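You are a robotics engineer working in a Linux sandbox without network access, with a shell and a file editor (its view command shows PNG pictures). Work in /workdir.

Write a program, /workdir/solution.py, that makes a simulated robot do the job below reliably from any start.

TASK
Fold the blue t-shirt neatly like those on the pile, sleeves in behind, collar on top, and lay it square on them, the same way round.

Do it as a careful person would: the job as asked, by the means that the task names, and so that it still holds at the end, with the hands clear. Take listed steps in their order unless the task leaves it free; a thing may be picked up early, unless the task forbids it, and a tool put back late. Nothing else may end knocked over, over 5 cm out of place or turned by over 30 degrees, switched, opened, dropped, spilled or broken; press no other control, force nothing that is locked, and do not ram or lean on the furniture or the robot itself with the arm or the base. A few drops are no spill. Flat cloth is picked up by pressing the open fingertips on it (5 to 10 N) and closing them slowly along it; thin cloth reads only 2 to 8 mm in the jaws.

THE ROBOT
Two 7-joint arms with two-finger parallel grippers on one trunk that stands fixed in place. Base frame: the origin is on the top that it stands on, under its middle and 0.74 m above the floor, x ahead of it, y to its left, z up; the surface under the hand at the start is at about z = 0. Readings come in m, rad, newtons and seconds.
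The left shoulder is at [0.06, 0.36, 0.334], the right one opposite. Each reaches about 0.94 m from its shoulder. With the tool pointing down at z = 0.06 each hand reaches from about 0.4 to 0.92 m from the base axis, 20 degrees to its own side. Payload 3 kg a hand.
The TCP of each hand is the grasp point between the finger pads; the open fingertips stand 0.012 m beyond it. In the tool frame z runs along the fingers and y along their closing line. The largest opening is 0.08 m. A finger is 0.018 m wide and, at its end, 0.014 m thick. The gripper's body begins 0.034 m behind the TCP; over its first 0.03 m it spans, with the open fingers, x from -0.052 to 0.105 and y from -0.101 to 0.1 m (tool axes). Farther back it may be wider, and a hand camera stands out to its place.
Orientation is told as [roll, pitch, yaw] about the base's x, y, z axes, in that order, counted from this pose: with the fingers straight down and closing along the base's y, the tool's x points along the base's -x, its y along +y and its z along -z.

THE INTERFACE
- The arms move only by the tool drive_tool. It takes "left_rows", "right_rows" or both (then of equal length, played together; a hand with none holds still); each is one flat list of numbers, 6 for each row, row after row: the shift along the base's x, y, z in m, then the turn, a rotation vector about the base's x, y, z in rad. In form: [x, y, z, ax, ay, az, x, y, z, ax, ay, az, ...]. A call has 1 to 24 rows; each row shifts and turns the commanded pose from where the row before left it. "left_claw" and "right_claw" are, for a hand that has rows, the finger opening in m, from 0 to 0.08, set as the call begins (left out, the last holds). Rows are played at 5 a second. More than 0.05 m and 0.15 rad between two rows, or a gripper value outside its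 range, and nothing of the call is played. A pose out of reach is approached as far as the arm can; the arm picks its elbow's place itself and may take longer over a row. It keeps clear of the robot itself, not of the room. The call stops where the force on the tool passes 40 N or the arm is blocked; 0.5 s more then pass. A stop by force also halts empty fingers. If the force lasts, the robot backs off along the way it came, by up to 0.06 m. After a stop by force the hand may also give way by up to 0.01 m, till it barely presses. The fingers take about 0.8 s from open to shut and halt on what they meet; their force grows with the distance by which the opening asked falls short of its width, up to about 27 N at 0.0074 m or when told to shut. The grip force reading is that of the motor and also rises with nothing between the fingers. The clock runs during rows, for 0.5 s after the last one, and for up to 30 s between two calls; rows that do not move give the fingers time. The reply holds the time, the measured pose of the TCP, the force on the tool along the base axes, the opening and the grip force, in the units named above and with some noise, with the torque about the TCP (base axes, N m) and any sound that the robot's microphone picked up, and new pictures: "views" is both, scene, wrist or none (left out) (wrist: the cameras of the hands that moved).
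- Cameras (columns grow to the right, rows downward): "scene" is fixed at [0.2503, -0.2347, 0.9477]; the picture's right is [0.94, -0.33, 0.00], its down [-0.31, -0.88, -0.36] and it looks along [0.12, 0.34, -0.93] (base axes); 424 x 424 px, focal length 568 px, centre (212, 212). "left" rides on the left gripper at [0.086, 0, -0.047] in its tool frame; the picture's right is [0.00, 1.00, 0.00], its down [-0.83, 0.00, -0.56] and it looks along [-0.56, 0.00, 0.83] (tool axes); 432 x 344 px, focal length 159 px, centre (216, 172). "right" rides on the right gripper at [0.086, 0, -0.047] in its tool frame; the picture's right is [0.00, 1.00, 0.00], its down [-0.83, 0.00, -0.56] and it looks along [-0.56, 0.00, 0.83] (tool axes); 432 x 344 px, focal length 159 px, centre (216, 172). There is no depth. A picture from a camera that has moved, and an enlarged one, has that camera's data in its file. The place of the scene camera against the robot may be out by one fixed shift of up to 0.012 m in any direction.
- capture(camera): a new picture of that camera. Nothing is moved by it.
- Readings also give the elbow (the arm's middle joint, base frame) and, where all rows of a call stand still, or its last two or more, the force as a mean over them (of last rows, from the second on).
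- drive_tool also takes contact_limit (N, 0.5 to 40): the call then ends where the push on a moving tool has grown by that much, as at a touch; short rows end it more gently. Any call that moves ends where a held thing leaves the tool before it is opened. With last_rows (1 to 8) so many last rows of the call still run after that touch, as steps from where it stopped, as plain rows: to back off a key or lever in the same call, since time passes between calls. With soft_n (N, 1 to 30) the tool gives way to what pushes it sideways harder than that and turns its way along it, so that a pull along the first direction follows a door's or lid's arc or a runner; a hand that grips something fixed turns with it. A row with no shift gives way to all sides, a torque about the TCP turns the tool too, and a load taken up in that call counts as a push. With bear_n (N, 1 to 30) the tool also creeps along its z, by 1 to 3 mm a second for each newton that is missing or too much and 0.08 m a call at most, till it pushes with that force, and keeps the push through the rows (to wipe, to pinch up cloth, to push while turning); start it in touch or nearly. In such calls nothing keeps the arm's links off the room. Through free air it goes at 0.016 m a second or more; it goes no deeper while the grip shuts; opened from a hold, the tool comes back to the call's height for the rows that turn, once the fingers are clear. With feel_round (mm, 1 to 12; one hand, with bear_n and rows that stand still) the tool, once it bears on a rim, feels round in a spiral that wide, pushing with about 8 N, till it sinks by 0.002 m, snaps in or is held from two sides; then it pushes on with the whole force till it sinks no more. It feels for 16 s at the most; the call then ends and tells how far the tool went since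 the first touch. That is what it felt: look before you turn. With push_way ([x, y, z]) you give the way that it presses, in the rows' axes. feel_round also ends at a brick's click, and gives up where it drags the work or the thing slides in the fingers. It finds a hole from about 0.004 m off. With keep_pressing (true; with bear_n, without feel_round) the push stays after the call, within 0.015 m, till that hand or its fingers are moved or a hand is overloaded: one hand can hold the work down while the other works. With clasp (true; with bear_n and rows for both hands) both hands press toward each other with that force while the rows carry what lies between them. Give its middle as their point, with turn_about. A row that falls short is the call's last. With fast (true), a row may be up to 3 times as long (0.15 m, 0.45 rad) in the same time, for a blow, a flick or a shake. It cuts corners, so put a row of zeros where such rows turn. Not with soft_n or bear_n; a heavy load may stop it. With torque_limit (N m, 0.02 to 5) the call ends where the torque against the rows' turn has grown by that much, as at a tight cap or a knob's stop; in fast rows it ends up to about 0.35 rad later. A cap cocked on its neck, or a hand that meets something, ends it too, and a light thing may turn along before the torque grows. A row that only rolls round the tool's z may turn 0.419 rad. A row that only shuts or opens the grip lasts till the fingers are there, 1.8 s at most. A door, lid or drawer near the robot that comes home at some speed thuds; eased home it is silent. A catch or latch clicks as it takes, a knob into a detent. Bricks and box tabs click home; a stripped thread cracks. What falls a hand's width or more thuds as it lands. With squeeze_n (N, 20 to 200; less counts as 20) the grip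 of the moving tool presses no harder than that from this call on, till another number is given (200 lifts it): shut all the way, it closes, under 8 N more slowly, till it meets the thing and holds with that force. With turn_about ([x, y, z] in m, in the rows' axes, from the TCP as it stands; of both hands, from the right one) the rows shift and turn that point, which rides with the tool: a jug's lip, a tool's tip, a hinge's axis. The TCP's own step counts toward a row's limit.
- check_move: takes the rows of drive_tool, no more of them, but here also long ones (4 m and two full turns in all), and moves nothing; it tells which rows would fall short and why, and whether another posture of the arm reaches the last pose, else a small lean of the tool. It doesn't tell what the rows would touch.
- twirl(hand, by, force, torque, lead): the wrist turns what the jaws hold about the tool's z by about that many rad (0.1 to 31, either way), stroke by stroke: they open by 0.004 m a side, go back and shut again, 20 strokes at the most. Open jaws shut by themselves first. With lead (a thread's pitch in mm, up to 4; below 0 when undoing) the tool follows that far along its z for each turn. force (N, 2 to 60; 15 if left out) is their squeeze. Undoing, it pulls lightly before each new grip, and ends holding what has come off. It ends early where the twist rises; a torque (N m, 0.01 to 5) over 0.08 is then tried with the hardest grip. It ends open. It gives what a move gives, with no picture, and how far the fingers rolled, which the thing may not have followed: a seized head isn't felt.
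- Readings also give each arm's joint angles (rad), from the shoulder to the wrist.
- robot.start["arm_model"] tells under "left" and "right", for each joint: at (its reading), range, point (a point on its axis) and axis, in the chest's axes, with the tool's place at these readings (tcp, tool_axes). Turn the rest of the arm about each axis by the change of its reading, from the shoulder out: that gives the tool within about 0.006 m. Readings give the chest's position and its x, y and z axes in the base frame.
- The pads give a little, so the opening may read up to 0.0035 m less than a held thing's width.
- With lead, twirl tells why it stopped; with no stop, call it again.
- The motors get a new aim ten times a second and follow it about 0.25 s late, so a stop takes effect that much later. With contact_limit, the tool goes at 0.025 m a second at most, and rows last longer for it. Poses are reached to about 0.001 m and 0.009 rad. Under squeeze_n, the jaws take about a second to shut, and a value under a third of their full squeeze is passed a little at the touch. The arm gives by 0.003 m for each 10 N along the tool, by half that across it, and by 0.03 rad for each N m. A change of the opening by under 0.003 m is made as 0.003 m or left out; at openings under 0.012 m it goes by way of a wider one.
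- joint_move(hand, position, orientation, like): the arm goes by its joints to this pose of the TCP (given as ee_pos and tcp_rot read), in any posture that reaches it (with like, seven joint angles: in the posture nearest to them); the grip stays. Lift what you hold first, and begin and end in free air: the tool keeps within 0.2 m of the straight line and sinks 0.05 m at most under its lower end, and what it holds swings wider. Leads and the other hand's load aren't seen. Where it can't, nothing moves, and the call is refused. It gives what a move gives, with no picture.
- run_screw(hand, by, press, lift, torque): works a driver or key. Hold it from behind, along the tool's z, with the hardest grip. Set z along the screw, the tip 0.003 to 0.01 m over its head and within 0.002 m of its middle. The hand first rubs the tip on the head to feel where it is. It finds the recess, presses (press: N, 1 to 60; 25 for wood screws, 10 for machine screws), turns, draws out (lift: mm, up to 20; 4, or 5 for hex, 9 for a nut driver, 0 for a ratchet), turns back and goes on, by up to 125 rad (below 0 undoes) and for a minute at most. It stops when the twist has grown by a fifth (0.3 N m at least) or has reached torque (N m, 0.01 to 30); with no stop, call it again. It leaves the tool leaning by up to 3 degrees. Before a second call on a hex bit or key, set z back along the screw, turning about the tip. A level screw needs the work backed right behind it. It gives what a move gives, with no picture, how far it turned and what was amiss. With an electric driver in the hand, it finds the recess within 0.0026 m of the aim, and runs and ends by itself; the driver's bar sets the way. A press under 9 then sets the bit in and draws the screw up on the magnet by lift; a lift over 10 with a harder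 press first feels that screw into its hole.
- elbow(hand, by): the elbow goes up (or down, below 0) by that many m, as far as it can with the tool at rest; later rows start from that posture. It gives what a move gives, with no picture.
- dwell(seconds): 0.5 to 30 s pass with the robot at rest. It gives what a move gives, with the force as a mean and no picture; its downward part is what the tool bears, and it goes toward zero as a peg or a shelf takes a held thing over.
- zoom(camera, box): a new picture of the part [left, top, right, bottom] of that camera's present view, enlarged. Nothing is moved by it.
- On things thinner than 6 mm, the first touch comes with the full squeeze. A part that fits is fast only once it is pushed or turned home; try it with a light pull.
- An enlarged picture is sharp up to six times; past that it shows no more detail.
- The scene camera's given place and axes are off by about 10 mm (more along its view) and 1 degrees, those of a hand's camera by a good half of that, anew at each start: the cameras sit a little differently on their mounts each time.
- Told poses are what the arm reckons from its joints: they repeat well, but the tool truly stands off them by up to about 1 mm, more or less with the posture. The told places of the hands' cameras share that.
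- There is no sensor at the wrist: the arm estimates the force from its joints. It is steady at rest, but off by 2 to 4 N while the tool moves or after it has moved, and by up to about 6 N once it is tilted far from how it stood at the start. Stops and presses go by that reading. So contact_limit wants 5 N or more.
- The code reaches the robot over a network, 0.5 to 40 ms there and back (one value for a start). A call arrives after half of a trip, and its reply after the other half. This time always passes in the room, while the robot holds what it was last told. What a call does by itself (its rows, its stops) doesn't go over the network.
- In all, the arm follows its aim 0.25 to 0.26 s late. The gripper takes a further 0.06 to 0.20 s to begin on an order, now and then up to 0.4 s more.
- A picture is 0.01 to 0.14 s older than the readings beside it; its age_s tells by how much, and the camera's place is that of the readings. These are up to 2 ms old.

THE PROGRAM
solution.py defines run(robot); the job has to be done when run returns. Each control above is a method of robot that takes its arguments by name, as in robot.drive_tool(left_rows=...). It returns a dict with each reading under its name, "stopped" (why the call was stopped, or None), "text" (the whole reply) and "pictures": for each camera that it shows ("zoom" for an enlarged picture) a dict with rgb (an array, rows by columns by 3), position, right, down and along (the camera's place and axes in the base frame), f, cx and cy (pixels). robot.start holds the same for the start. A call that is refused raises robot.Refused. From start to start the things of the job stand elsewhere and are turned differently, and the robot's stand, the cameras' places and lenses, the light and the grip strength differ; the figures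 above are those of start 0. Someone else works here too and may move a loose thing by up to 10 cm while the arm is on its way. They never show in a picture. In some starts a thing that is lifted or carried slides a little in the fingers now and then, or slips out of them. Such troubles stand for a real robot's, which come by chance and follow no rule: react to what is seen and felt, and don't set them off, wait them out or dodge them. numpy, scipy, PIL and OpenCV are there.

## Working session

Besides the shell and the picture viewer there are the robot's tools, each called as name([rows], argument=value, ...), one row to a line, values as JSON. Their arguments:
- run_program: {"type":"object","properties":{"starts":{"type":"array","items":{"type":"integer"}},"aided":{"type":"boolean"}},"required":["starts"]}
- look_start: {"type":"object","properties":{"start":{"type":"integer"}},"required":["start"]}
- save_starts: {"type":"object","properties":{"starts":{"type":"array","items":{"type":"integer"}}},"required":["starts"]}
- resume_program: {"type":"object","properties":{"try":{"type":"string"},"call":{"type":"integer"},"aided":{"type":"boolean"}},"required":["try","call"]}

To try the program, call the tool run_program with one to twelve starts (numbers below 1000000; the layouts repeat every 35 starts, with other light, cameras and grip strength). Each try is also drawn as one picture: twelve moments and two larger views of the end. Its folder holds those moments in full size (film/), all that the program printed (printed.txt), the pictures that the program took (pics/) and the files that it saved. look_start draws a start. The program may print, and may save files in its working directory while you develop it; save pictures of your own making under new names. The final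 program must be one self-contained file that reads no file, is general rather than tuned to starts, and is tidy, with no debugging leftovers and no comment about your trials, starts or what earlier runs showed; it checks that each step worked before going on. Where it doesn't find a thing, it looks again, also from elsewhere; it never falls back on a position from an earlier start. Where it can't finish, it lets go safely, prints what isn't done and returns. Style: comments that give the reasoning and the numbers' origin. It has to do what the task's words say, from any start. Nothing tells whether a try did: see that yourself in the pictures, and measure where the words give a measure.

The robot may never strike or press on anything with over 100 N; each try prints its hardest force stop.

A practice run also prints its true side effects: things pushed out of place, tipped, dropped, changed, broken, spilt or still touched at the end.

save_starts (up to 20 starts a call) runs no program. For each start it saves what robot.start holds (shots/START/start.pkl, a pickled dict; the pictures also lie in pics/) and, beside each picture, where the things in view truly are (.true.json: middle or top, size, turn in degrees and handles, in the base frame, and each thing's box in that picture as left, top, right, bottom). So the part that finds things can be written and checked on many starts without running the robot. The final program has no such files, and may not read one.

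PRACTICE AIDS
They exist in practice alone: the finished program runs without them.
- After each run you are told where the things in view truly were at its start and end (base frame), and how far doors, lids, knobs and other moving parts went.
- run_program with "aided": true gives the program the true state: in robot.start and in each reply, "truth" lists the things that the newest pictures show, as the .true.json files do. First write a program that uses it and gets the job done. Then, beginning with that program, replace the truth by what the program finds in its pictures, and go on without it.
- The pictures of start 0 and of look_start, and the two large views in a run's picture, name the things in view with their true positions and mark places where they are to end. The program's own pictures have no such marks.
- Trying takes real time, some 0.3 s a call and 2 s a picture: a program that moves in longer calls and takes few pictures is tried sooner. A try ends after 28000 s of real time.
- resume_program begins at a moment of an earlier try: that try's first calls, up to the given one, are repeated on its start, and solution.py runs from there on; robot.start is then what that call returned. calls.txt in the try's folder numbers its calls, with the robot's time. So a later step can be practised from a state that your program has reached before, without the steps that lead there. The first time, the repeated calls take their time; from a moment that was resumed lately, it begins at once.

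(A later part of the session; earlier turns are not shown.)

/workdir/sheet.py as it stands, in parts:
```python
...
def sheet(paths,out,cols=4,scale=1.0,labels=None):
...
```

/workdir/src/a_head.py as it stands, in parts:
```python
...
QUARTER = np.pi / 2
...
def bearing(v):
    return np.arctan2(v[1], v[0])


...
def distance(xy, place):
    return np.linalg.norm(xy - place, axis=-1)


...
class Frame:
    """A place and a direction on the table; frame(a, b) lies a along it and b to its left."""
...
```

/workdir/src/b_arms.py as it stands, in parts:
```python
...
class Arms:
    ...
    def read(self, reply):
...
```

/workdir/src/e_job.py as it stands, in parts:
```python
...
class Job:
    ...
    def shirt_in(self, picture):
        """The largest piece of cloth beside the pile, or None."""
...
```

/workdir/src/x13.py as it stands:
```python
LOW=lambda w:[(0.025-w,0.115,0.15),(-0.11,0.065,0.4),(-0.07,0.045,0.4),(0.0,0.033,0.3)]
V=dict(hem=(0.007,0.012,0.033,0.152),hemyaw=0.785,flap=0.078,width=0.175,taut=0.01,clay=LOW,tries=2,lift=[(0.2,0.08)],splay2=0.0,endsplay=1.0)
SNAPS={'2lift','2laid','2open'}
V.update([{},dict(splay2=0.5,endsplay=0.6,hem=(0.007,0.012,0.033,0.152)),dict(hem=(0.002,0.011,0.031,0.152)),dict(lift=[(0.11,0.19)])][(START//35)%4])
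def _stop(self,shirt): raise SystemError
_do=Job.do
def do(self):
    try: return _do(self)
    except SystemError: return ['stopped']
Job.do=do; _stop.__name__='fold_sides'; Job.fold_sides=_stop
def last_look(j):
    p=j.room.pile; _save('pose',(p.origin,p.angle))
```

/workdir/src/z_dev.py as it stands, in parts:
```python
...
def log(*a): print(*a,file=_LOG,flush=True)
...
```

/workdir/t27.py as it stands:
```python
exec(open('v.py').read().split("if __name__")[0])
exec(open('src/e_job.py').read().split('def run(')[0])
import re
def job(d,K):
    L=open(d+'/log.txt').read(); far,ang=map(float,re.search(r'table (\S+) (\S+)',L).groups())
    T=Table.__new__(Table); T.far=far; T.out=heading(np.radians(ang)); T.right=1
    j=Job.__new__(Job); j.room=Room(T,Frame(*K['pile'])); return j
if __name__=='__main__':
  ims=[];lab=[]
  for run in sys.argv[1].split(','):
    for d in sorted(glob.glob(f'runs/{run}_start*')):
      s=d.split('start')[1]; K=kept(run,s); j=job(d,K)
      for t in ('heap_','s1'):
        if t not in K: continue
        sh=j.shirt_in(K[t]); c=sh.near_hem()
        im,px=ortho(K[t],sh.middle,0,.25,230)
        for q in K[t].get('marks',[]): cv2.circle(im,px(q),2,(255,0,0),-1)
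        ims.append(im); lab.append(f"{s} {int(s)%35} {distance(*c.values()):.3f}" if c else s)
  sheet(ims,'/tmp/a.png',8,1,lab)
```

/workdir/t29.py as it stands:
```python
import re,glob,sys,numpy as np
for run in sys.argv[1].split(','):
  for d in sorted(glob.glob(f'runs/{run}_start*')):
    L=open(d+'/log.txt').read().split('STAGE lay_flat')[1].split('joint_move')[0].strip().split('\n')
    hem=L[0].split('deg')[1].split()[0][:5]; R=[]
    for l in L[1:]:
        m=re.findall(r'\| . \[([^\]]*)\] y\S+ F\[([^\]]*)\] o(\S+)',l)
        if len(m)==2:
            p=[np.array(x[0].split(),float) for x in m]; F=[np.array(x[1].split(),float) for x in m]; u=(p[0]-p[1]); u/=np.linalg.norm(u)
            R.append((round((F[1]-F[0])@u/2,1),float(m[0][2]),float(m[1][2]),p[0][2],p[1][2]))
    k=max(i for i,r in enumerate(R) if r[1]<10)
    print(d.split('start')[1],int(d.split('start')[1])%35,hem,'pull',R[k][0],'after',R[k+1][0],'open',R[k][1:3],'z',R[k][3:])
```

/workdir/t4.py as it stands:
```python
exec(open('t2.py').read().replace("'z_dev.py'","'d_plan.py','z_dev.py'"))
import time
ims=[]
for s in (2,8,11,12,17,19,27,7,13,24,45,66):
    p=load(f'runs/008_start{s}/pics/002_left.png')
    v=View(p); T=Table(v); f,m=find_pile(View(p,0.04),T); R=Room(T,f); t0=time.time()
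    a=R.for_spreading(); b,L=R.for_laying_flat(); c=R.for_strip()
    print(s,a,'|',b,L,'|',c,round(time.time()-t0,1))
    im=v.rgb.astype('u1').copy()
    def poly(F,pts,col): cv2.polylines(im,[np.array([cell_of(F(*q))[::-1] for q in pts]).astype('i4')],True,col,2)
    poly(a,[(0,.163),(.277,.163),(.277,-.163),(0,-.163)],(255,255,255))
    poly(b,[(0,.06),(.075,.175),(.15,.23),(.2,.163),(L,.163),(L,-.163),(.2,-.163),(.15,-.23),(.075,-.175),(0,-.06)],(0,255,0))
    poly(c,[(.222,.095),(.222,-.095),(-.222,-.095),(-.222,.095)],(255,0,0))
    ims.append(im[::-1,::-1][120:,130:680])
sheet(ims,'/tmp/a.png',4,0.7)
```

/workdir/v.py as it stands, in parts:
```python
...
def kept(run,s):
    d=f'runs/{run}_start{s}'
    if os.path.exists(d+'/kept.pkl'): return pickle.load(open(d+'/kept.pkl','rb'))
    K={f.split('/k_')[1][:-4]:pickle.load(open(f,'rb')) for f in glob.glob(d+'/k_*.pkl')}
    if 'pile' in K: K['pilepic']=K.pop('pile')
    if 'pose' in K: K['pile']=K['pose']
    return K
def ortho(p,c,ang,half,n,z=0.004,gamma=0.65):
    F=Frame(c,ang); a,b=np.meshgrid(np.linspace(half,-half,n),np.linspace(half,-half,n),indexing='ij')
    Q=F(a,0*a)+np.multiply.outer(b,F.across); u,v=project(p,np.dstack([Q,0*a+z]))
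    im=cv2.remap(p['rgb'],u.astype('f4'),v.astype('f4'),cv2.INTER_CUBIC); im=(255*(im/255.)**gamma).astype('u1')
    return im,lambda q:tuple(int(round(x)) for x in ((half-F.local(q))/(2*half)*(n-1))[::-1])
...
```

run_program(starts=[1542,1559,1563,1577,1594,1585,1612,1629,1613,1647,1664,1645], aided=true)

```text
start 1542: the program ran to its end; ended at 99 s after 72 calls; force stops 0; side effects: none; picture: runs/020_start1542/film.png
truly, at the start (base frame, m): blue t-shirt middle [0.253, 0.055, 0.035], its own corners (two of the hem, then the upper outer ends) [[0.287, -0.012, 0.002], [0.251, 0.047, 0.001], [0.309, 0.146, 0.001], [0.208, -0.035, 0.001]], the middle of its top edge [0.23, 0.145, 0.002], 21% lying open; folded blue t-shirt middle [0.549, 0.193, 0.037], turned 42.0 degrees; folded blue t-shirt middle [0.549, 0.208, 0.016], turned 40.0 degrees; t-shirt board middle [0.547, 0.2, 0.003], turned 41.0 degrees
truly, at the end (base frame, m): blue t-shirt middle [0.354, 0.066, 0.012], its own corners (two of the hem, then the upper outer ends) [[0.614, 0.025, 0.005], [0.498, 0.275, 0.067], [0.187, 0.248, 0.005], [0.345, -0.192, 0.001]], the middle of its top edge [0.172, -0.002, 0.002], 92% lying open; folded blue t-shirt middle [0.549, 0.193, 0.037], turned 42.0 degrees; folded blue t-shirt middle [0.549, 0.208, 0.016], turned 40.0 degrees; t-shirt board middle [0.547, 0.2, 0.003], turned 41.0 degrees
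Not done: stopped

start 1559: the program ran to its end; ended at 89 s after 72 calls; force stops 0; side effects: none; picture: runs/020_start1559/film.png
truly, at the start (base frame, m): blue t-shirt middle [0.333, 0.074, 0.035], its own corners (two of the hem, then the upper outer ends) [[0.401, 0.042, 0.002], [0.337, 0.066, 0.001], [0.321, 0.18, 0.001], [0.354, -0.025, 0.001]], the middle of its top edge [0.26, 0.13, 0.002], 21% lying open; folded blue t-shirt middle [0.583, 0.197, 0.037], turned 57.0 degrees; folded blue t-shirt middle [0.572, 0.206, 0.016], turned 54.0 degrees; t-shirt board middle [0.579, 0.204, 0.003], turned 56.0 degrees
truly, at the end (base frame, m): blue t-shirt middle [0.364, 0.063, 0.01], its own corners (two of the hem, then the upper outer ends) [[0.615, -0.02, 0.01], [0.523, 0.257, 0.063], [0.248, 0.247, 0.009], [0.362, -0.13, 0.001]], the middle of its top edge [0.173, 0.016, 0.002], 86% lying open; folded blue t-shirt middle [0.583, 0.197, 0.037], turned 57.0 degrees; folded blue t-shirt middle [0.572, 0.206, 0.016], turned 54.0 degrees; t-shirt board middle [0.579, 0.204, 0.003], turned 56.0 degrees
Not done: stopped

start 1563: the program ran to its end; ended at 104 s after 72 calls; force stops 0; side effects: none; picture: runs/020_start1563/film.png
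truly, at the start (base frame, m): blue t-shirt middle [0.313, 0.173, 0.035], its own corners (two of the hem, then the upper outer ends) [[0.388, 0.181, 0.002], [0.322, 0.169, 0.001], [0.249, 0.258, 0.001], [0.382, 0.099, 0.001]], the middle of its top edge [0.222, 0.184, 0.002], 21% lying open; folded blue t-shirt middle [0.443, 0.474, 0.037], turned 77.0 degrees; folded blue t-shirt middle [0.436, 0.486, 0.016], turned 74.0 degrees; t-shirt board middle [0.437, 0.479, 0.003], turned 75.0 degrees
truly, at the end (base frame, m): blue t-shirt middle [0.376, -0.006, 0.004], its own corners (two of the hem, then the upper outer ends) [[0.607, -0.143, 0.024], [0.588, 0.159, 0.013], [0.26, 0.214, 0.002], [0.317, -0.218, 0.003]], the middle of its top edge [0.18, -0.023, 0.004], 91% lying open; folded blue t-shirt middle [0.443, 0.474, 0.037], turned 77.0 degrees; folded blue t-shirt middle [0.436, 0.486, 0.016], turned 74.0 degrees; t-shirt board middle [0.437, 0.479, 0.003], turned 75.0 degrees
Not done: stopped

start 1577: the program ran to its end; ended at 99 s after 71 calls; force stops 0; side effects: none; picture: runs/020_start1577/film.png
truly, at the start (base frame, m): blue t-shirt middle [0.253, 0.055, 0.035], its own corners (two of the hem, then the upper outer ends) [[0.287, -0.012, 0.002], [0.251, 0.047, 0.001], [0.309, 0.146, 0.001], [0.208, -0.035, 0.001]], the middle of its top edge [0.23, 0.145, 0.002], 21% lying open; folded blue t-shirt middle [0.549, 0.193, 0.037], turned 42.0 degrees; folded blue t-shirt middle [0.549, 0.208, 0.016], turned 40.0 degrees; t-shirt board middle [0.547, 0.2, 0.003], turned 41.0 degrees
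truly, at the end (base frame, m): blue t-shirt middle [0.361, 0.061, 0.012], its own corners (two of the hem, then the upper outer ends) [[0.625, 0.021, 0.011], [0.499, 0.272, 0.063], [0.189, 0.241, 0.009], [0.347, -0.198, 0.004]], the middle of its top edge [0.181, -0.005, 0.002], 93% lying open; folded blue t-shirt middle [0.549, 0.193, 0.037], turned 42.0 degrees; folded blue t-shirt middle [0.549, 0.208, 0.016], turned 40.0 degrees; t-shirt board middle [0.547, 0.2, 0.003], turned 41.0 degrees
Not done: stopped

start 1594: the program ran to its end; ended at 97 s after 72 calls; force stops 0; side effects: none; picture: runs/020_start1594/film.png
truly, at the start (base frame, m): blue t-shirt middle [0.333, 0.074, 0.035], its own corners (two of the hem, then the upper outer ends) [[0.401, 0.042, 0.002], [0.337, 0.066, 0.001], [0.321, 0.18, 0.001], [0.354, -0.025, 0.001]], the middle of its top edge [0.26, 0.13, 0.002], 21% lying open; folded blue t-shirt middle [0.583, 0.197, 0.037], turned 57.0 degrees; folded blue t-shirt middle [0.572, 0.206, 0.016], turned 54.0 degrees; t-shirt board middle [0.579, 0.204, 0.003], turned 56.0 degrees
truly, at the end (base frame, m): blue t-shirt middle [0.379, 0.055, 0.011], its own corners (two of the hem, then the upper outer ends) [[0.632, -0.02, 0.021], [0.528, 0.242, 0.071], [0.235, 0.236, 0.002], [0.366, -0.17, 0.001]], the middle of its top edge [0.191, 0.008, 0.002], 86% lying open; folded blue t-shirt middle [0.583, 0.197, 0.037], turned 57.0 degrees; folded blue t-shirt middle [0.572, 0.206, 0.016], turned 54.0 degrees; t-shirt board middle [0.579, 0.204, 0.003], turned 56.0 degrees
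Not done: stopped

start 1585: the program ran to its end; ended at 96 s after 72 calls; force stops 0; side effects: none; picture: runs/020_start1585/film.png
truly, at the start (base frame, m): blue t-shirt middle [0.404, 0.07, 0.035], its own corners (two of the hem, then the upper outer ends) [[0.478, 0.061, 0.002], [0.41, 0.064, 0.001], [0.36, 0.168, 0.001], [0.453, -0.018, 0.001]], the middle of its top edge [0.317, 0.101, 0.002], 21% lying open; folded blue t-shirt middle [0.426, 0.331, 0.037], turned 101.0 degrees; folded blue t-shirt middle [0.412, 0.331, 0.016], turned 99.0 degrees; t-shirt board middle [0.419, 0.333, 0.003], turned 100.0 degrees
truly, at the end (base frame, m): blue t-shirt middle [0.387, -0.03, 0.006], its own corners (two of the hem, then the upper outer ends) [[0.554, -0.202, 0.024], [0.563, 0.086, 0.039], [0.256, 0.122, 0.016], [0.333, -0.213, 0.001]], the middle of its top edge [0.192, -0.024, 0.002], 81% lying open; folded blue t-shirt middle [0.426, 0.331, 0.037], turned 101.0 degrees; folded blue t-shirt middle [0.412, 0.331, 0.016], turned 99.0 degrees; t-shirt board middle [0.419, 0.333, 0.003], turned 100.0 degrees
Not done: stopped

start 1612: the program ran to its end; ended at 98 s after 71 calls; force stops 0; side effects: none; picture: runs/020_start1612/film.png
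truly, at the start (base frame, m): blue t-shirt middle [0.253, 0.055, 0.035], its own corners (two of the hem, then the upper outer ends) [[0.287, -0.012, 0.002], [0.251, 0.047, 0.001], [0.309, 0.146, 0.001], [0.208, -0.035, 0.001]], the middle of its top edge [0.23, 0.145, 0.002], 21% lying open; folded blue t-shirt middle [0.549, 0.193, 0.037], turned 42.0 degrees; folded blue t-shirt middle [0.549, 0.208, 0.016], turned 40.0 degrees; t-shirt board middle [0.547, 0.2, 0.003], turned 41.0 degrees
truly, at the end (base frame, m): blue t-shirt middle [0.355, 0.047, 0.01], its own corners (two of the hem, then the upper outer ends) [[0.596, -0.038, 0.011], [0.51, 0.244, 0.06], [0.186, 0.225, 0.009], [0.3, -0.117, 0.017]], the middle of its top edge [0.18, -0.027, 0.002], 86% lying open; folded blue t-shirt middle [0.549, 0.193, 0.037], turned 42.0 degrees; folded blue t-shirt middle [0.549, 0.208, 0.016], turned 40.0 degrees; t-shirt board middle [0.547, 0.2, 0.003], turned 41.0 degrees
Not done: stopped

start 1629: the program ran to its end; ended at 93 s after 72 calls; force stops 0; side effects: none; picture: runs/020_start1629/film.png
truly, at the start (base frame, m): blue t-shirt middle [0.333, 0.074, 0.035], its own corners (two of the hem, then the upper outer ends) [[0.401, 0.042, 0.002], [0.337, 0.066, 0.001], [0.321, 0.18, 0.001], [0.354, -0.025, 0.001]], the middle of its top edge [0.26, 0.13, 0.002], 21% lying open; folded blue t-shirt middle [0.583, 0.197, 0.037], turned 57.0 degrees; folded blue t-shirt middle [0.572, 0.206, 0.016], turned 54.0 degrees; t-shirt board middle [0.579, 0.204, 0.003], turned 56.0 degrees
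truly, at the end (base frame, m): blue t-shirt middle [0.356, 0.062, 0.009], its own corners (two of the hem, then the upper outer ends) [[0.6, -0.041, 0.018], [0.535, 0.243, 0.061], [0.209, 0.262, 0.005], [0.307, -0.17, 0.002]], the middle of its top edge [0.169, 0.02, 0.008], 90% lying open; folded blue t-shirt middle [0.583, 0.197, 0.037], turned 57.0 degrees; folded blue t-shirt middle [0.572, 0.206, 0.016], turned 54.0 degrees; t-shirt board middle [0.579, 0.204, 0.003], turned 56.0 degrees
Not done: stopped

start 1613: the program ran to its end; ended at 105 s after 72 calls; force stops 0; side effects: none; picture: runs/020_start1613/film.png
truly, at the start (base frame, m): blue t-shirt middle [0.28, 0.098, 0.035], its own corners (two of the hem, then the upper outer ends) [[0.355, 0.107, 0.002], [0.287, 0.094, 0.001], [0.215, 0.183, 0.001], [0.349, 0.024, 0.001]], the middle of its top edge [0.189, 0.109, 0.002], 21% lying open; folded blue t-shirt middle [0.411, 0.35, 0.037], turned 94.0 degrees; folded blue t-shirt middle [0.398, 0.355, 0.016], turned 91.0 degrees; t-shirt board middle [0.404, 0.353, 0.003], turned 93.0 degrees
truly, at the end (base frame, m): blue t-shirt middle [0.359, -0.048, 0.005], its own corners (two of the hem, then the upper outer ends) [[0.55, -0.238, 0.011], [0.599, 0.064, 0.01], [0.346, 0.103, 0.001], [0.217, -0.247, 0.001]], the middle of its top edge [0.168, 0.001, 0.002], 88% lying open; folded blue t-shirt middle [0.411, 0.35, 0.037], turned 94.0 degrees; folded blue t-shirt middle [0.398, 0.355, 0.016], turned 91.0 degrees; t-shirt board middle [0.404, 0.353, 0.003], turned 93.0 degrees
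Not done: stopped

start 1647: the program ran to its end; ended at 100 s after 72 calls; force stops 0; side effects: none; picture: runs/020_start1647/film.png
truly, at the start (base frame, m): blue t-shirt middle [0.253, 0.055, 0.035], its own corners (two of the hem, then the upper outer ends) [[0.287, -0.012, 0.002], [0.251, 0.047, 0.001], [0.309, 0.146, 0.001], [0.208, -0.035, 0.001]], the middle of its top edge [0.23, 0.145, 0.002], 21% lying open; folded blue t-shirt middle [0.549, 0.193, 0.037], turned 42.0 degrees; folded blue t-shirt middle [0.549, 0.208, 0.016], turned 40.0 degrees; t-shirt board middle [0.547, 0.2, 0.003], turned 41.0 degrees
truly, at the end (base frame, m): blue t-shirt middle [0.349, 0.069, 0.012], its own corners (two of the hem, then the upper outer ends) [[0.611, 0.005, 0.007], [0.497, 0.274, 0.063], [0.216, 0.245, 0.008], [0.364, -0.128, 0.008]], the middle of its top edge [0.165, 0.007, 0.002], 87% lying open; folded blue t-shirt middle [0.549, 0.193, 0.037], turned 43.0 degrees; folded blue t-shirt middle [0.549, 0.208, 0.016], turned 40.0 degrees; t-shirt board middle [0.547, 0.2, 0.003], turned 41.0 degrees
Not done: stopped

start 1664: the program ran to its end; ended at 126 s after 90 calls; force stops 0; side effects: none; picture: runs/020_start1664/film.png
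truly, at the start (base frame, m): blue t-shirt middle [0.333, 0.074, 0.035], its own corners (two of the hem, then the upper outer ends) [[0.401, 0.042, 0.002], [0.337, 0.066, 0.001], [0.321, 0.18, 0.001], [0.354, -0.025, 0.001]], the middle of its top edge [0.26, 0.13, 0.002], 21% lying open; folded blue t-shirt middle [0.583, 0.197, 0.037], turned 57.0 degrees; folded blue t-shirt middle [0.572, 0.206, 0.016], turned 54.0 degrees; t-shirt board middle [0.579, 0.204, 0.003], turned 56.0 degrees
truly, at the end (base frame, m): blue t-shirt middle [0.345, 0.011, 0.006], its own corners (two of the hem, then the upper outer ends) [[0.42, 0.254, 0.019], [0.138, 0.177, 0.002], [0.292, -0.105, 0.002], [0.469, -0.073, 0.012]], the middle of its top edge [0.398, -0.169, 0.002], 82% lying open; folded blue t-shirt middle [0.583, 0.197, 0.037], turned 57.0 degrees; folded blue t-shirt middle [0.572, 0.206, 0.016], turned 54.0 degrees; t-shirt board middle [0.579, 0.204, 0.003], turned 56.0 degrees
lay_flat: the left hand holds no cloth; looking again
Not done: stopped

start 1645: the program ran to its end; ended at 95 s after 72 calls; force stops 0; side effects: none; picture: runs/020_start1645/film.png
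truly, at the start (base frame, m): blue t-shirt middle [0.331, -0.024, 0.035], its own corners (two of the hem, then the upper outer ends) [[0.404, -0.003, 0.002], [0.339, -0.027, 0.001], [0.253, 0.048, 0.001], [0.412, -0.085, 0.001]], the middle of its top edge [0.239, -0.029, 0.002], 21% lying open; folded blue t-shirt middle [0.382, 0.271, 0.037], turned 99.0 degrees; folded blue t-shirt middle [0.368, 0.271, 0.016], turned 96.0 degrees; t-shirt board middle [0.375, 0.273, 0.003], turned 98.0 degrees
truly, at the end (base frame, m): blue t-shirt middle [0.38, -0.058, 0.006], its own corners (two of the hem, then the upper outer ends) [[0.55, -0.221, 0.027], [0.593, 0.069, 0.025], [0.338, 0.144, 0.007], [0.28, -0.249, 0.003]], the middle of its top edge [0.188, -0.03, 0.002], 83% lying open; folded blue t-shirt middle [0.382, 0.271, 0.037], turned 99.0 degrees; folded blue t-shirt middle [0.368, 0.271, 0.016], turned 96.0 degrees; t-shirt board middle [0.375, 0.273, 0.003], turned 98.0 degrees
Not done: stopped
```

```bash
cd /workdir; python3 t29.py 020 | cut -c1-60; python3 v.py 020 flat 1542,1577,1612,1647,1559,1594,1629,1664,1563,1585,1613,1645 420 4; cp /tmp/a.png /tmp/b.png; python3 v.py 020 2liftl,2laidl,2openl,2liftr,2laidr 1542,1559,1563,1577 360 5
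```

```text
1542 2 0.303 pull 0.3 after -0.9 open (2.2, 4.4) z (np.float
1559 19 0.292 pull 3.8 after -0.4 open (1.9, 3.5) z (np.floa
1563 23 0.303 pull 2.2 after 0.7 open (1.5, 4.1) z (np.float
1577 2 0.303 pull 0.8 after -0.1 open (2.3, 4.0) z (np.float
1585 10 0.307 pull 2.0 after 0.8 open (1.9, 4.3) z (np.float
1594 19 0.297 pull 1.1 after -0.6 open (1.9, 4.4) z (np.floa
1612 2 0.303 pull 2.0 after 0.7 open (1.8, 2.9) z (np.float6
1613 3 0.298 pull 2.3 after 0.9 open (1.7, 3.1) z (np.float6
1629 19 0.294 pull 3.0 after 1.5 open (2.9, 3.4) z (np.float
1645 0 0.302 pull 1.9 after -0.4 open (2.0, 4.3) z (np.float
1647 2 0.300 pull 3.1 after 1.0 open (2.0, 2.4) z (np.float6
1664 19 0.296 pull 0.2 after 0.4 open (0.4, 4.2) z (np.float
```

View /tmp/b.png

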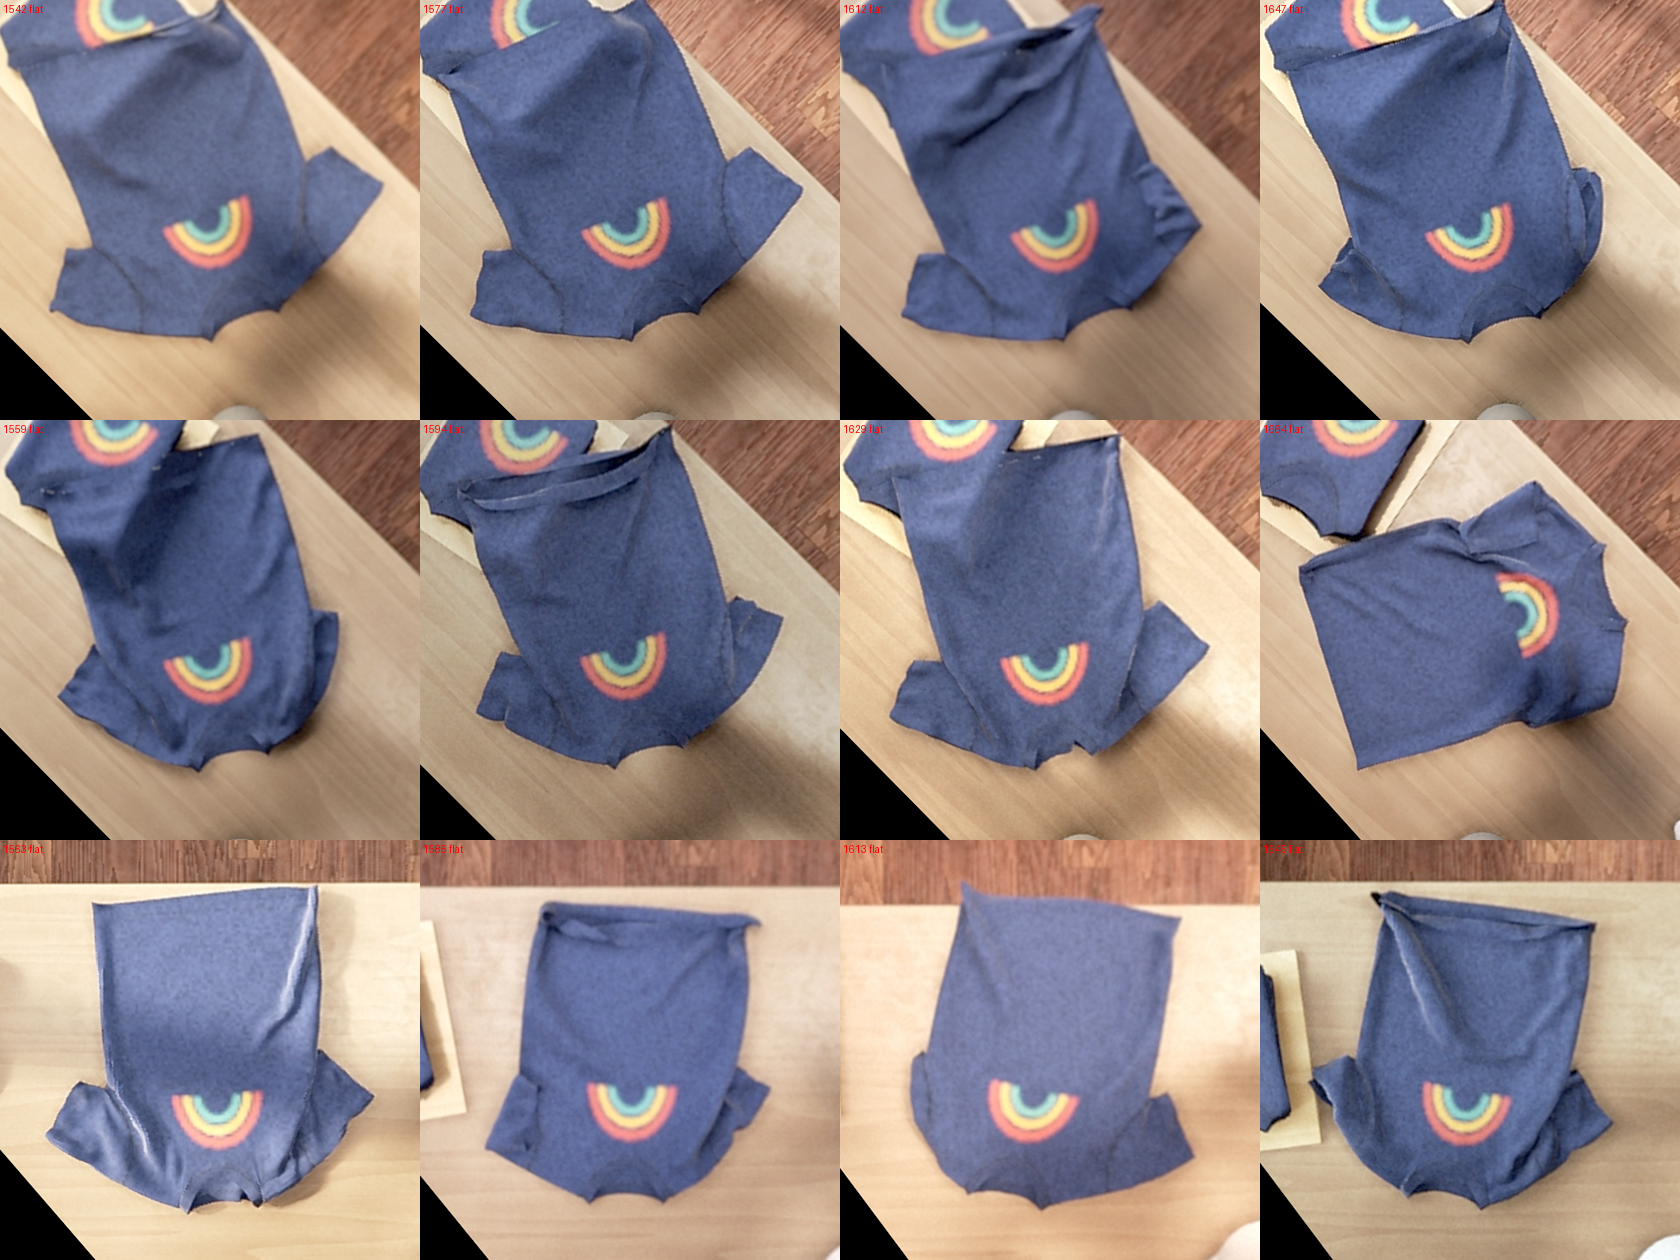

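View /tmp/a.png

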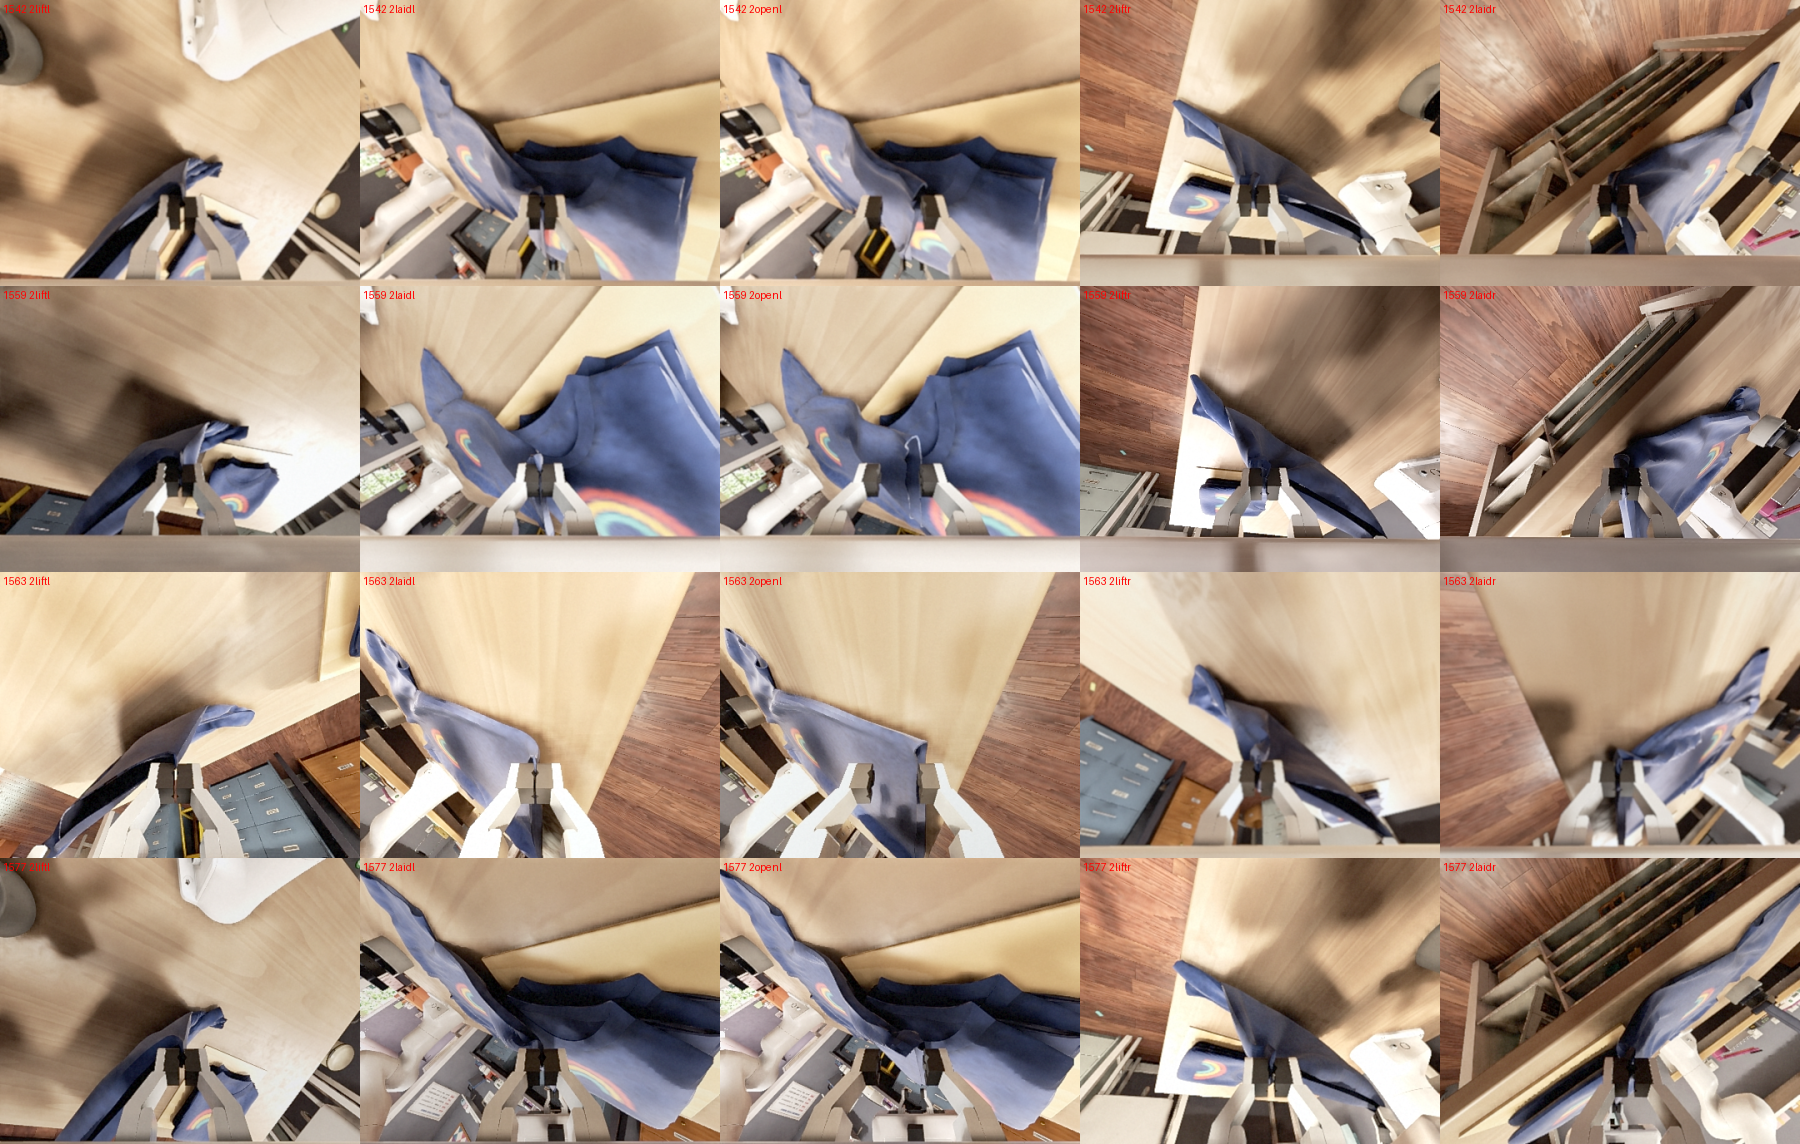

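```bash
cd /workdir; grep -A9 "STAGE lay_flat" runs/020_start1664/log.txt | sed 's/#.*//' | cut -c1-200 | head -12; grep STAGE runs/020_start1664/log.txt; cat > t30.py <<'EOF'
exec(open('t27.py').read().split("if __name__=='__main__':\n  ims")[0])
ims=[];lab=[]
for a in sys.argv[1:]:
    run,s=a.split(':'); d=f'runs/{run}_start{s}'; K=kept(run,s); j=job(d,K)
    m=K['s1']['marks']; ang=bearing(m[0]-m[1])-QUARTER
    L=open(d+'/log.txt').read().split('STAGE lay_flat')[1].split('\n')
    o=[re.findall(r' o(\S+)',l) for l in L[2:8]]; o=[x for x in o if x and float(x[0])<10][0]
    for k,h in enumerate('lr'):
        im,px=ortho(K['2over'+h],m[k],ang,.045,220,z=.002); sg=1-2*k
        F=Frame(m[k],ang-sg*.785)
        for e in(-1,1):
            cv2.polylines(im,[np.array([px(F(i*.009,e*(.0165+jj))) for i,jj in((1,0),(1,.014),(-1,.014),(-1,0))])],True,(255,0,0),1)
        cv2.circle(im,px(m[k]),2,(255,0,0),-1); ims.append(im); lab.append(f'{s}{h} {o[k]}')
sheet(ims,'/tmp/a.png',8,1,lab)
EOF
python3 t30.py 020:1664 020:1542 020:1559 020:1563 020:1577 020:1585 020:1594 020:1645 020:1647 020:1612 020:1613 020:1629 019:1493 019:1472 019:1498 019:1501
```

```text
STAGE lay_flat
hem (0.332, -0.136) at 30 deg 0.29644561052577584 flat (0.170, 0.020) at 10 deg
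[  303  58.3]  | l [0.198 0.115 0.071] y-15 F[ 0.4 -1.3  0.9] o32.7 | r [ 0.332 -0.123  0.071] y75 F[-0.6  0.4  0. ] o32.7 
[  313  60.3]  | l [0.198 0.115 0.015] y-15 F[ 0.  -0.3  3.8] o32.7 | r [ 0.333 -0.122  0.015] y75 F[-1.3 -0.5  4.9] o32.7 
[  344  65.8]  | l [0.198 0.115 0.015] y-15 F[-0.1 -1.5  4. ] o0.8 | r [ 0.333 -0.121  0.015] y74 F[-1.6  0.6  4.3] o4.2 
[  355  67.6]  | l [0.363 0.208 0.108] y-15 F[-0.2 -1.1  0.2] o0.4 | r [ 0.498 -0.028  0.109] y75 F[-0.5 -0.9  0.8] o4.2 
TROUBLE the left hand holds no cloth
[  367  69.3]  | l [0.363 0.209 0.3  ] y-15 F[-0.8 -0.6 -0.3] o80.2 | r [ 0.498 -0.028  0.109] y75 F[-0.8  0.   0.5] o4.2 
joint_move left
[  381  71.3]  | l [0.45  0.301 0.4  ] y-57 F[ 0.7 -1.9  0.5] o80.2 | r [ 0.498 -0.028  0.109] y75 F[-0.9  0.   0.5] o4.2 
STAGE spread
STAGE lay_flat
STAGE spread
STAGE fold_sides
```

View /tmp/a.png

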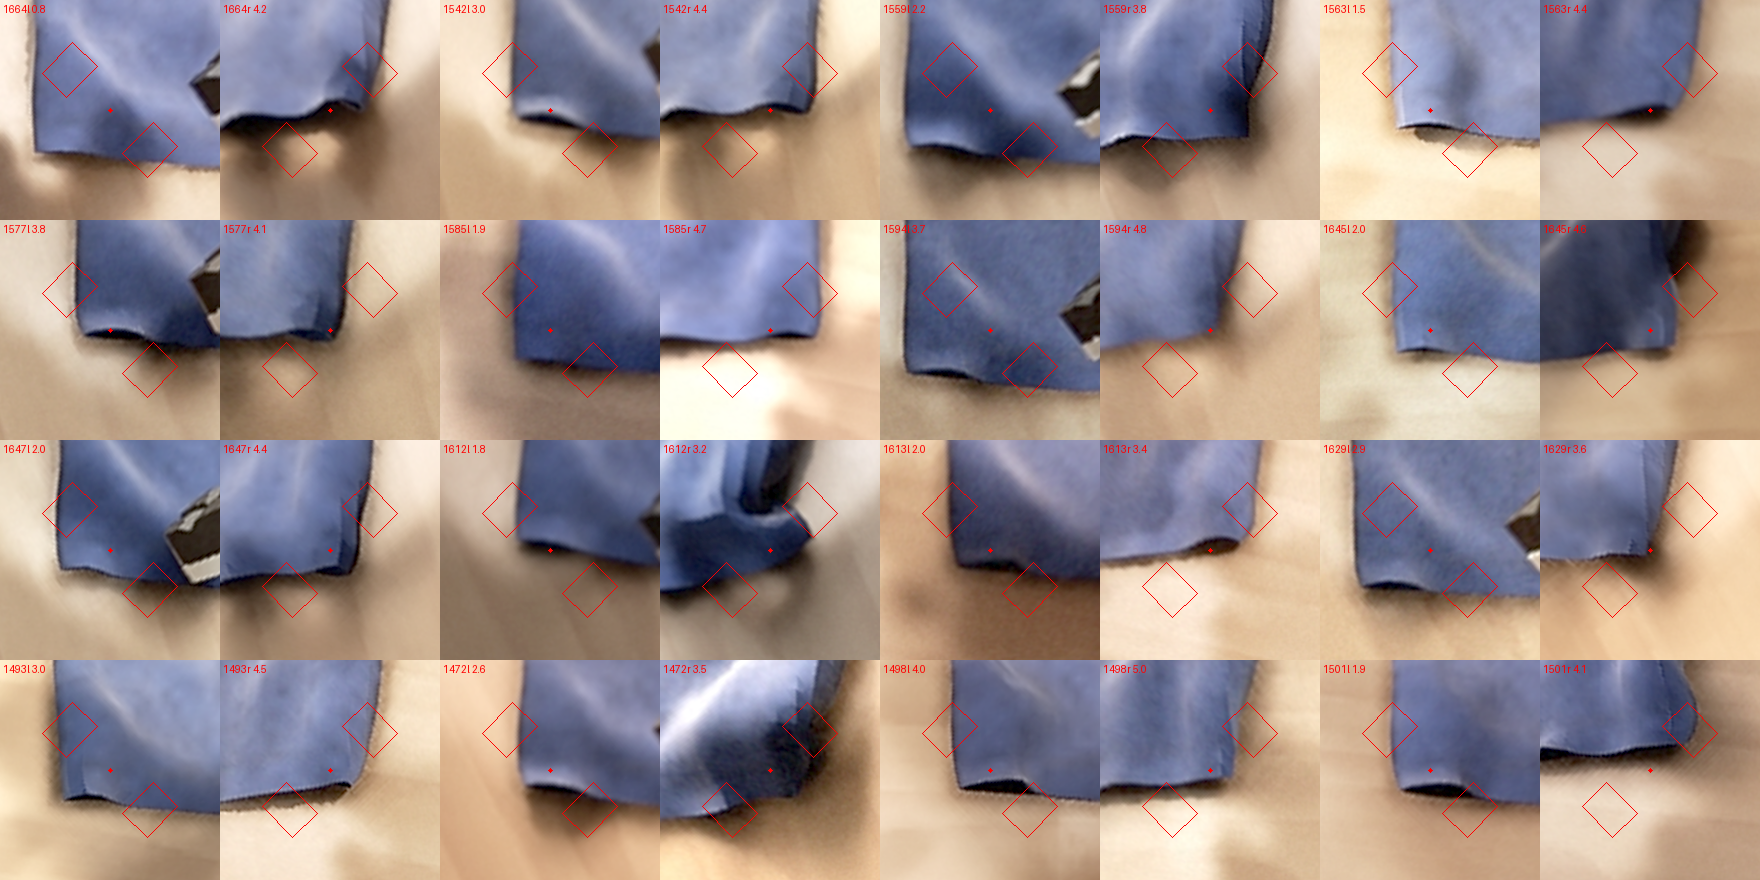

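```bash
cd /workdir; cat > t31.py <<'EOF'
exec(open('t27.py').read().split("if __name__=='__main__':\n  ims")[0])
ims=[];lab=[]
for a in sys.argv[1:]:
    run,s=a.split(':'); d=f'runs/{run}_start{s}'; K=kept(run,s); j=job(d,K)
    m=K['s1']['marks']; ang=bearing(m[0]-m[1])-QUARTER; sh=j.shirt_in(K['s1'])
    im,px=ortho(K['s1'],m[0],ang,.06,300)
    for q in sh.border[distance(sh.border,m[0])<.08]: cv2.circle(im,px(q),1,(0,255,0),-1)
    cv2.circle(im,px(m[0]),2,(255,0,0),-1); ims.append(im); lab.append(s)
    im,px=ortho(K['2overl'],m[0],ang,.06,300,z=.002)
    for q in sh.border[distance(sh.border,m[0])<.08]: cv2.circle(im,px(q),1,(0,255,0),-1)
    ims.append(im); lab.append(s); print(s,K['s1']['position'],K['2overl']['position'],K['2overl']['along'],K['2overl'].get('age_s'))
sheet(ims,'/tmp/a.png',6,1,lab)
EOF
python3 t31.py 020:1664 020:1559 020:1594 020:1542 020:1647 020:1585; grep -h calib runs/020_start{1664,1559,1594,1542,1647,1585}/log.txt
```

```text
1664 [0.37  0.057 0.521] [0.108 0.143 0.129] [ 0.478 -0.021 -0.878] 0.101
1559 [0.371 0.043 0.522] [0.123 0.155 0.129] [ 0.474 -0.108 -0.874] 0.027
1594 [0.366 0.049 0.521] [0.115 0.159 0.129] [ 0.452 -0.068 -0.889] 0.119
1542 [0.326 0.054 0.529] [0.058 0.132 0.138] [ 0.429  0.158 -0.889] 0.042
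1647 [0.334 0.053 0.529] [0.069 0.143 0.144] [ 0.423  0.141 -0.895] 0.037
1585 [ 0.418 -0.033  0.525] [0.217 0.132 0.123] [ 0.464 -0.315 -0.828] 0.042
calibration [-0.025 -0.017 -0.006  0.011 -0.015 -0.006  0.6    0.184]
calibration [-0.035 -0.015 -0.004  0.01  -0.012 -0.007  0.6    0.184]
calibration [-0.029 -0.009 -0.007  0.009 -0.022 -0.007  0.601  0.183]
calibration [ 0.005 -0.005 -0.    -0.001 -0.007 -0.011  0.563  0.174]
calibration [-0.011 -0.005 -0.01   0.005  0.005 -0.01   0.562  0.175]
calibration [ 0.007 -0.01  -0.006 -0.005  0.003 -0.004  0.45   0.334]
```

View /tmp/a.png

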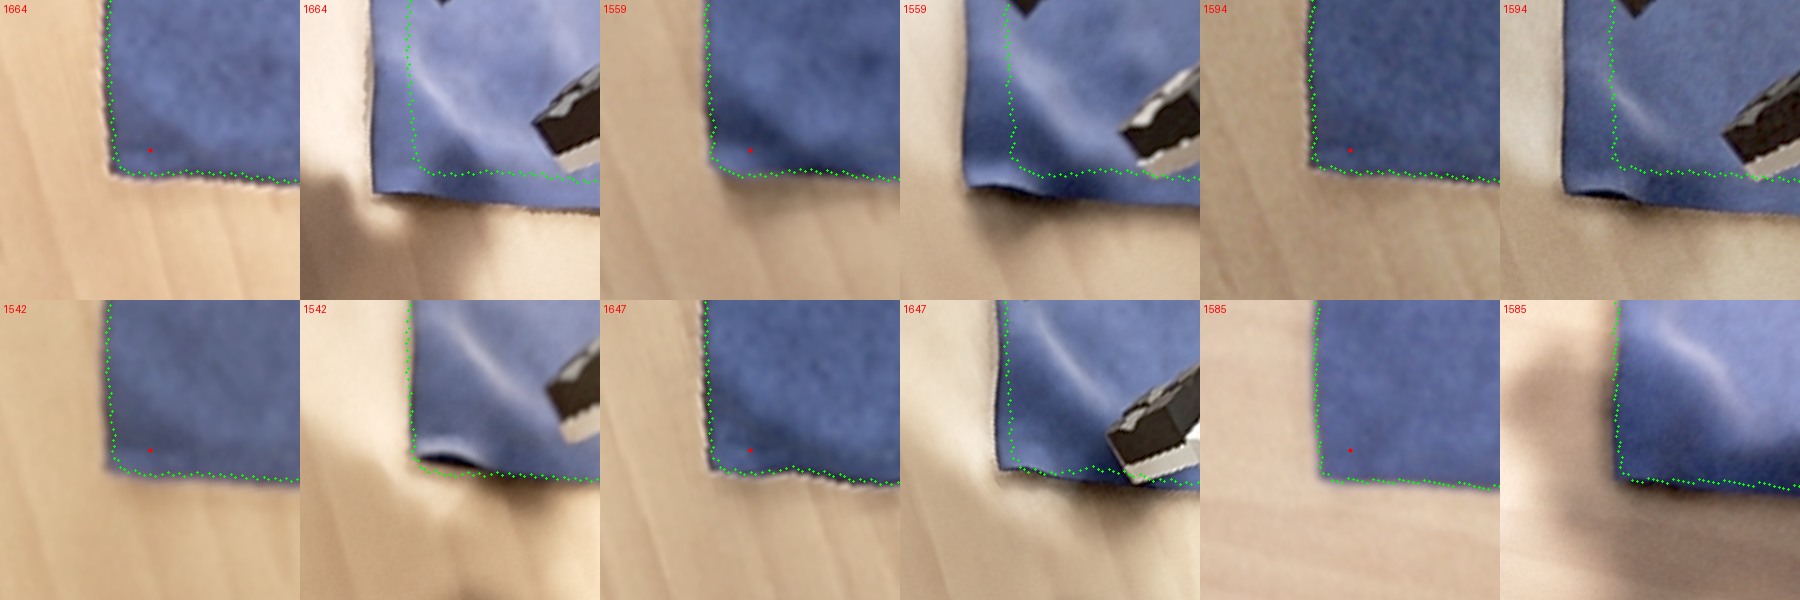

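```bash
cd /workdir; python3 - <<'EOF'
import glob,re,numpy as np
np.set_printoptions(precision=0,suppress=True,linewidth=200)
R={}
for d in glob.glob('runs/01[6-9]_start*')+glob.glob('runs/020_start*'):
    L=open(d+'/log.txt').read(); m=re.search(r'calibration \[([^\]]*)\]',L); s=int(d.split('start')[1])
    if m: R.setdefault(s%35,[]).append(np.array(m.group(1).split(),float)[:6]*1000)
for k in sorted(R): print(k,len(R[k]),np.mean(R[k],0),'sd',np.std(R[k],0))
print(np.mean(np.concatenate(list(R.values())),0),np.std(np.concatenate(list(R.values())),0))
EOF
ls runs/020_start1664/pics | head -30; cat runs/020_start1664/pics/$(ls runs/020_start1664/pics | grep zoom | grep json | head -1); cat t2.py | head -12; cat dev.py | head -20
```

```text
0 2 [ 0.  9. 12.  2. -2. -4.] sd [2. 0. 2. 0. 2. 8.]
1 2 [-7.  2.  2. -1. -2. -1.] sd [2. 2. 4. 1. 4. 4.]
2 7 [-2.  2. -5.  3.  0. -7.] sd [6. 6. 7. 3. 4. 3.]
3 3 [-5. -1.  1. -1. -2. -4.] sd [1. 1. 2. 2. 4. 9.]
4 1 [-12.   8.  -2.   0.  -1.   4.] sd [0. 0. 0. 0. 0. 0.]
5 1 [-6.  1. -4. -2. -1.  8.] sd [0. 0. 0. 0. 0. 0.]
6 2 [-4.  4. -2.  4. -1. -6.] sd [9. 4. 2. 1. 2. 2.]
7 3 [-14.   3.  -3.  -3.  -0.  -8.] sd [4. 7. 5. 2. 5. 6.]
8 2 [ 2.  2. -4.  0.  0. -8.] sd [2. 2. 2. 2. 0. 1.]
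9 1 [ 9.  1.  4. -2. -3. -8.] sd [0. 0. 0. 0. 0. 0.]
10 3 [-2. -7.  1. -3. -0. -1.] sd [6. 2. 6. 2. 2. 5.]
11 2 [ 6. -6. -2. -2.  0. -8.] sd [8. 6. 0. 6. 2. 6.]
12 2 [ 0. -3.  4.  1. -1. -4.] sd [3. 5. 9. 4. 2. 2.]
13 3 [-13.   2.   1.   0.  -3. -11.] sd [2. 4. 7. 2. 2. 4.]
14 1 [-10.   2.   6.   1.  -9.   2.] sd [0. 0. 0. 0. 0. 0.]
17 2 [ 0.  0. -6. -4.  2. -6.] sd [2. 0. 4. 2. 0. 2.]
18 2 [-4.  2.  4. -2. -2. -6.] sd [1. 1. 2. 2. 2. 3.]
19 7 [-39.  -8.  -3.   7. -20.  -9.] sd [10. 11.  4.  6.  5.  5.]
20 2 [-2.  7. -2. -4. -2. -6.] sd [2. 1. 6. 2. 2. 2.]
21 1 [-11.  10.   8.   1.  -6.   3.] sd [0. 0. 0. 0. 0. 0.]
23 2 [-4. -6.  2.  4. -2.  6.] sd [9. 6. 2. 0. 1. 2.]
24 1 [  3.   7.   3.   1.  -5. -12.] sd [0. 0. 0. 0. 0. 0.]
27 2 [ 2. -2. -4.  0.  2. -8.] sd [ 1.  8.  6.  6.  2. 10.]
28 3 [ 3.  1.  1. -2. -3. -3.] sd [2. 2. 3. 3. 3. 1.]
29 1 [-7.  4. 15.  0. -1. -2.] sd [0. 0. 0. 0. 0. 0.]
31 2 [-6.  1.  2.  0. -5.  1.] sd [2. 3. 5. 1. 3. 3.]
[-7.  0. -0.  1. -4. -5.] [14.  7.  6.  5.  7.  6.]
000_left.json
000_left.png
000_right.json
000_right.png
000_scene.json
000_scene.png
006_left.json
006_left.png
009_zoom.json
009_zoom.png
013_zoom.json
013_zoom.png
016_zoom.json
016_zoom.png
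020_zoom.json
020_zoom.png
023_zoom.json
023_zoom.png
027_zoom.json
027_zoom.png
029_left.json
029_left.png
030_right.json
030_right.png
049_zoom.json
049_zoom.png
052_zoom.json
052_zoom.png
055_left.json
055_left.png
{"position": [0.4849, 0.0559, 0.5899], "right": [-0.0182, 0.9952, -0.0954], "down": [0.9822, 0.0356, 0.1842], "along": [0.1867, -0.0904, -0.9783], "f": 530.3, "cx": 13.9, "cy": 177.0, "age_s": 0.104}from dev import *
import os; os.chdir('/tmp')
exec(''.join(open('/workdir/src/'+f).read() for f in('a_head.py','b_arms.py','c_vision.py','z_dev.py'))); os.chdir('/workdir')
import json,numpy as np,cv2,glob
from PIL import Image
from sheet import sheet
def load(p):
    d={k:(np.array(v) if isinstance(v,list) else v) for k,v in json.load(open(p[:-4]+'.json')).items()}
    d['rgb']=np.array(Image.open(p).convert('RGB')); return d
def proj(p,P):
    P=np.asarray(P,float)-p['position']; d=P@p['along']
    return np.stack([p['cx']+p['f']*(P@p['right'])/d,p['cy']+p['f']*(P@p['down'])/d],-1)
```

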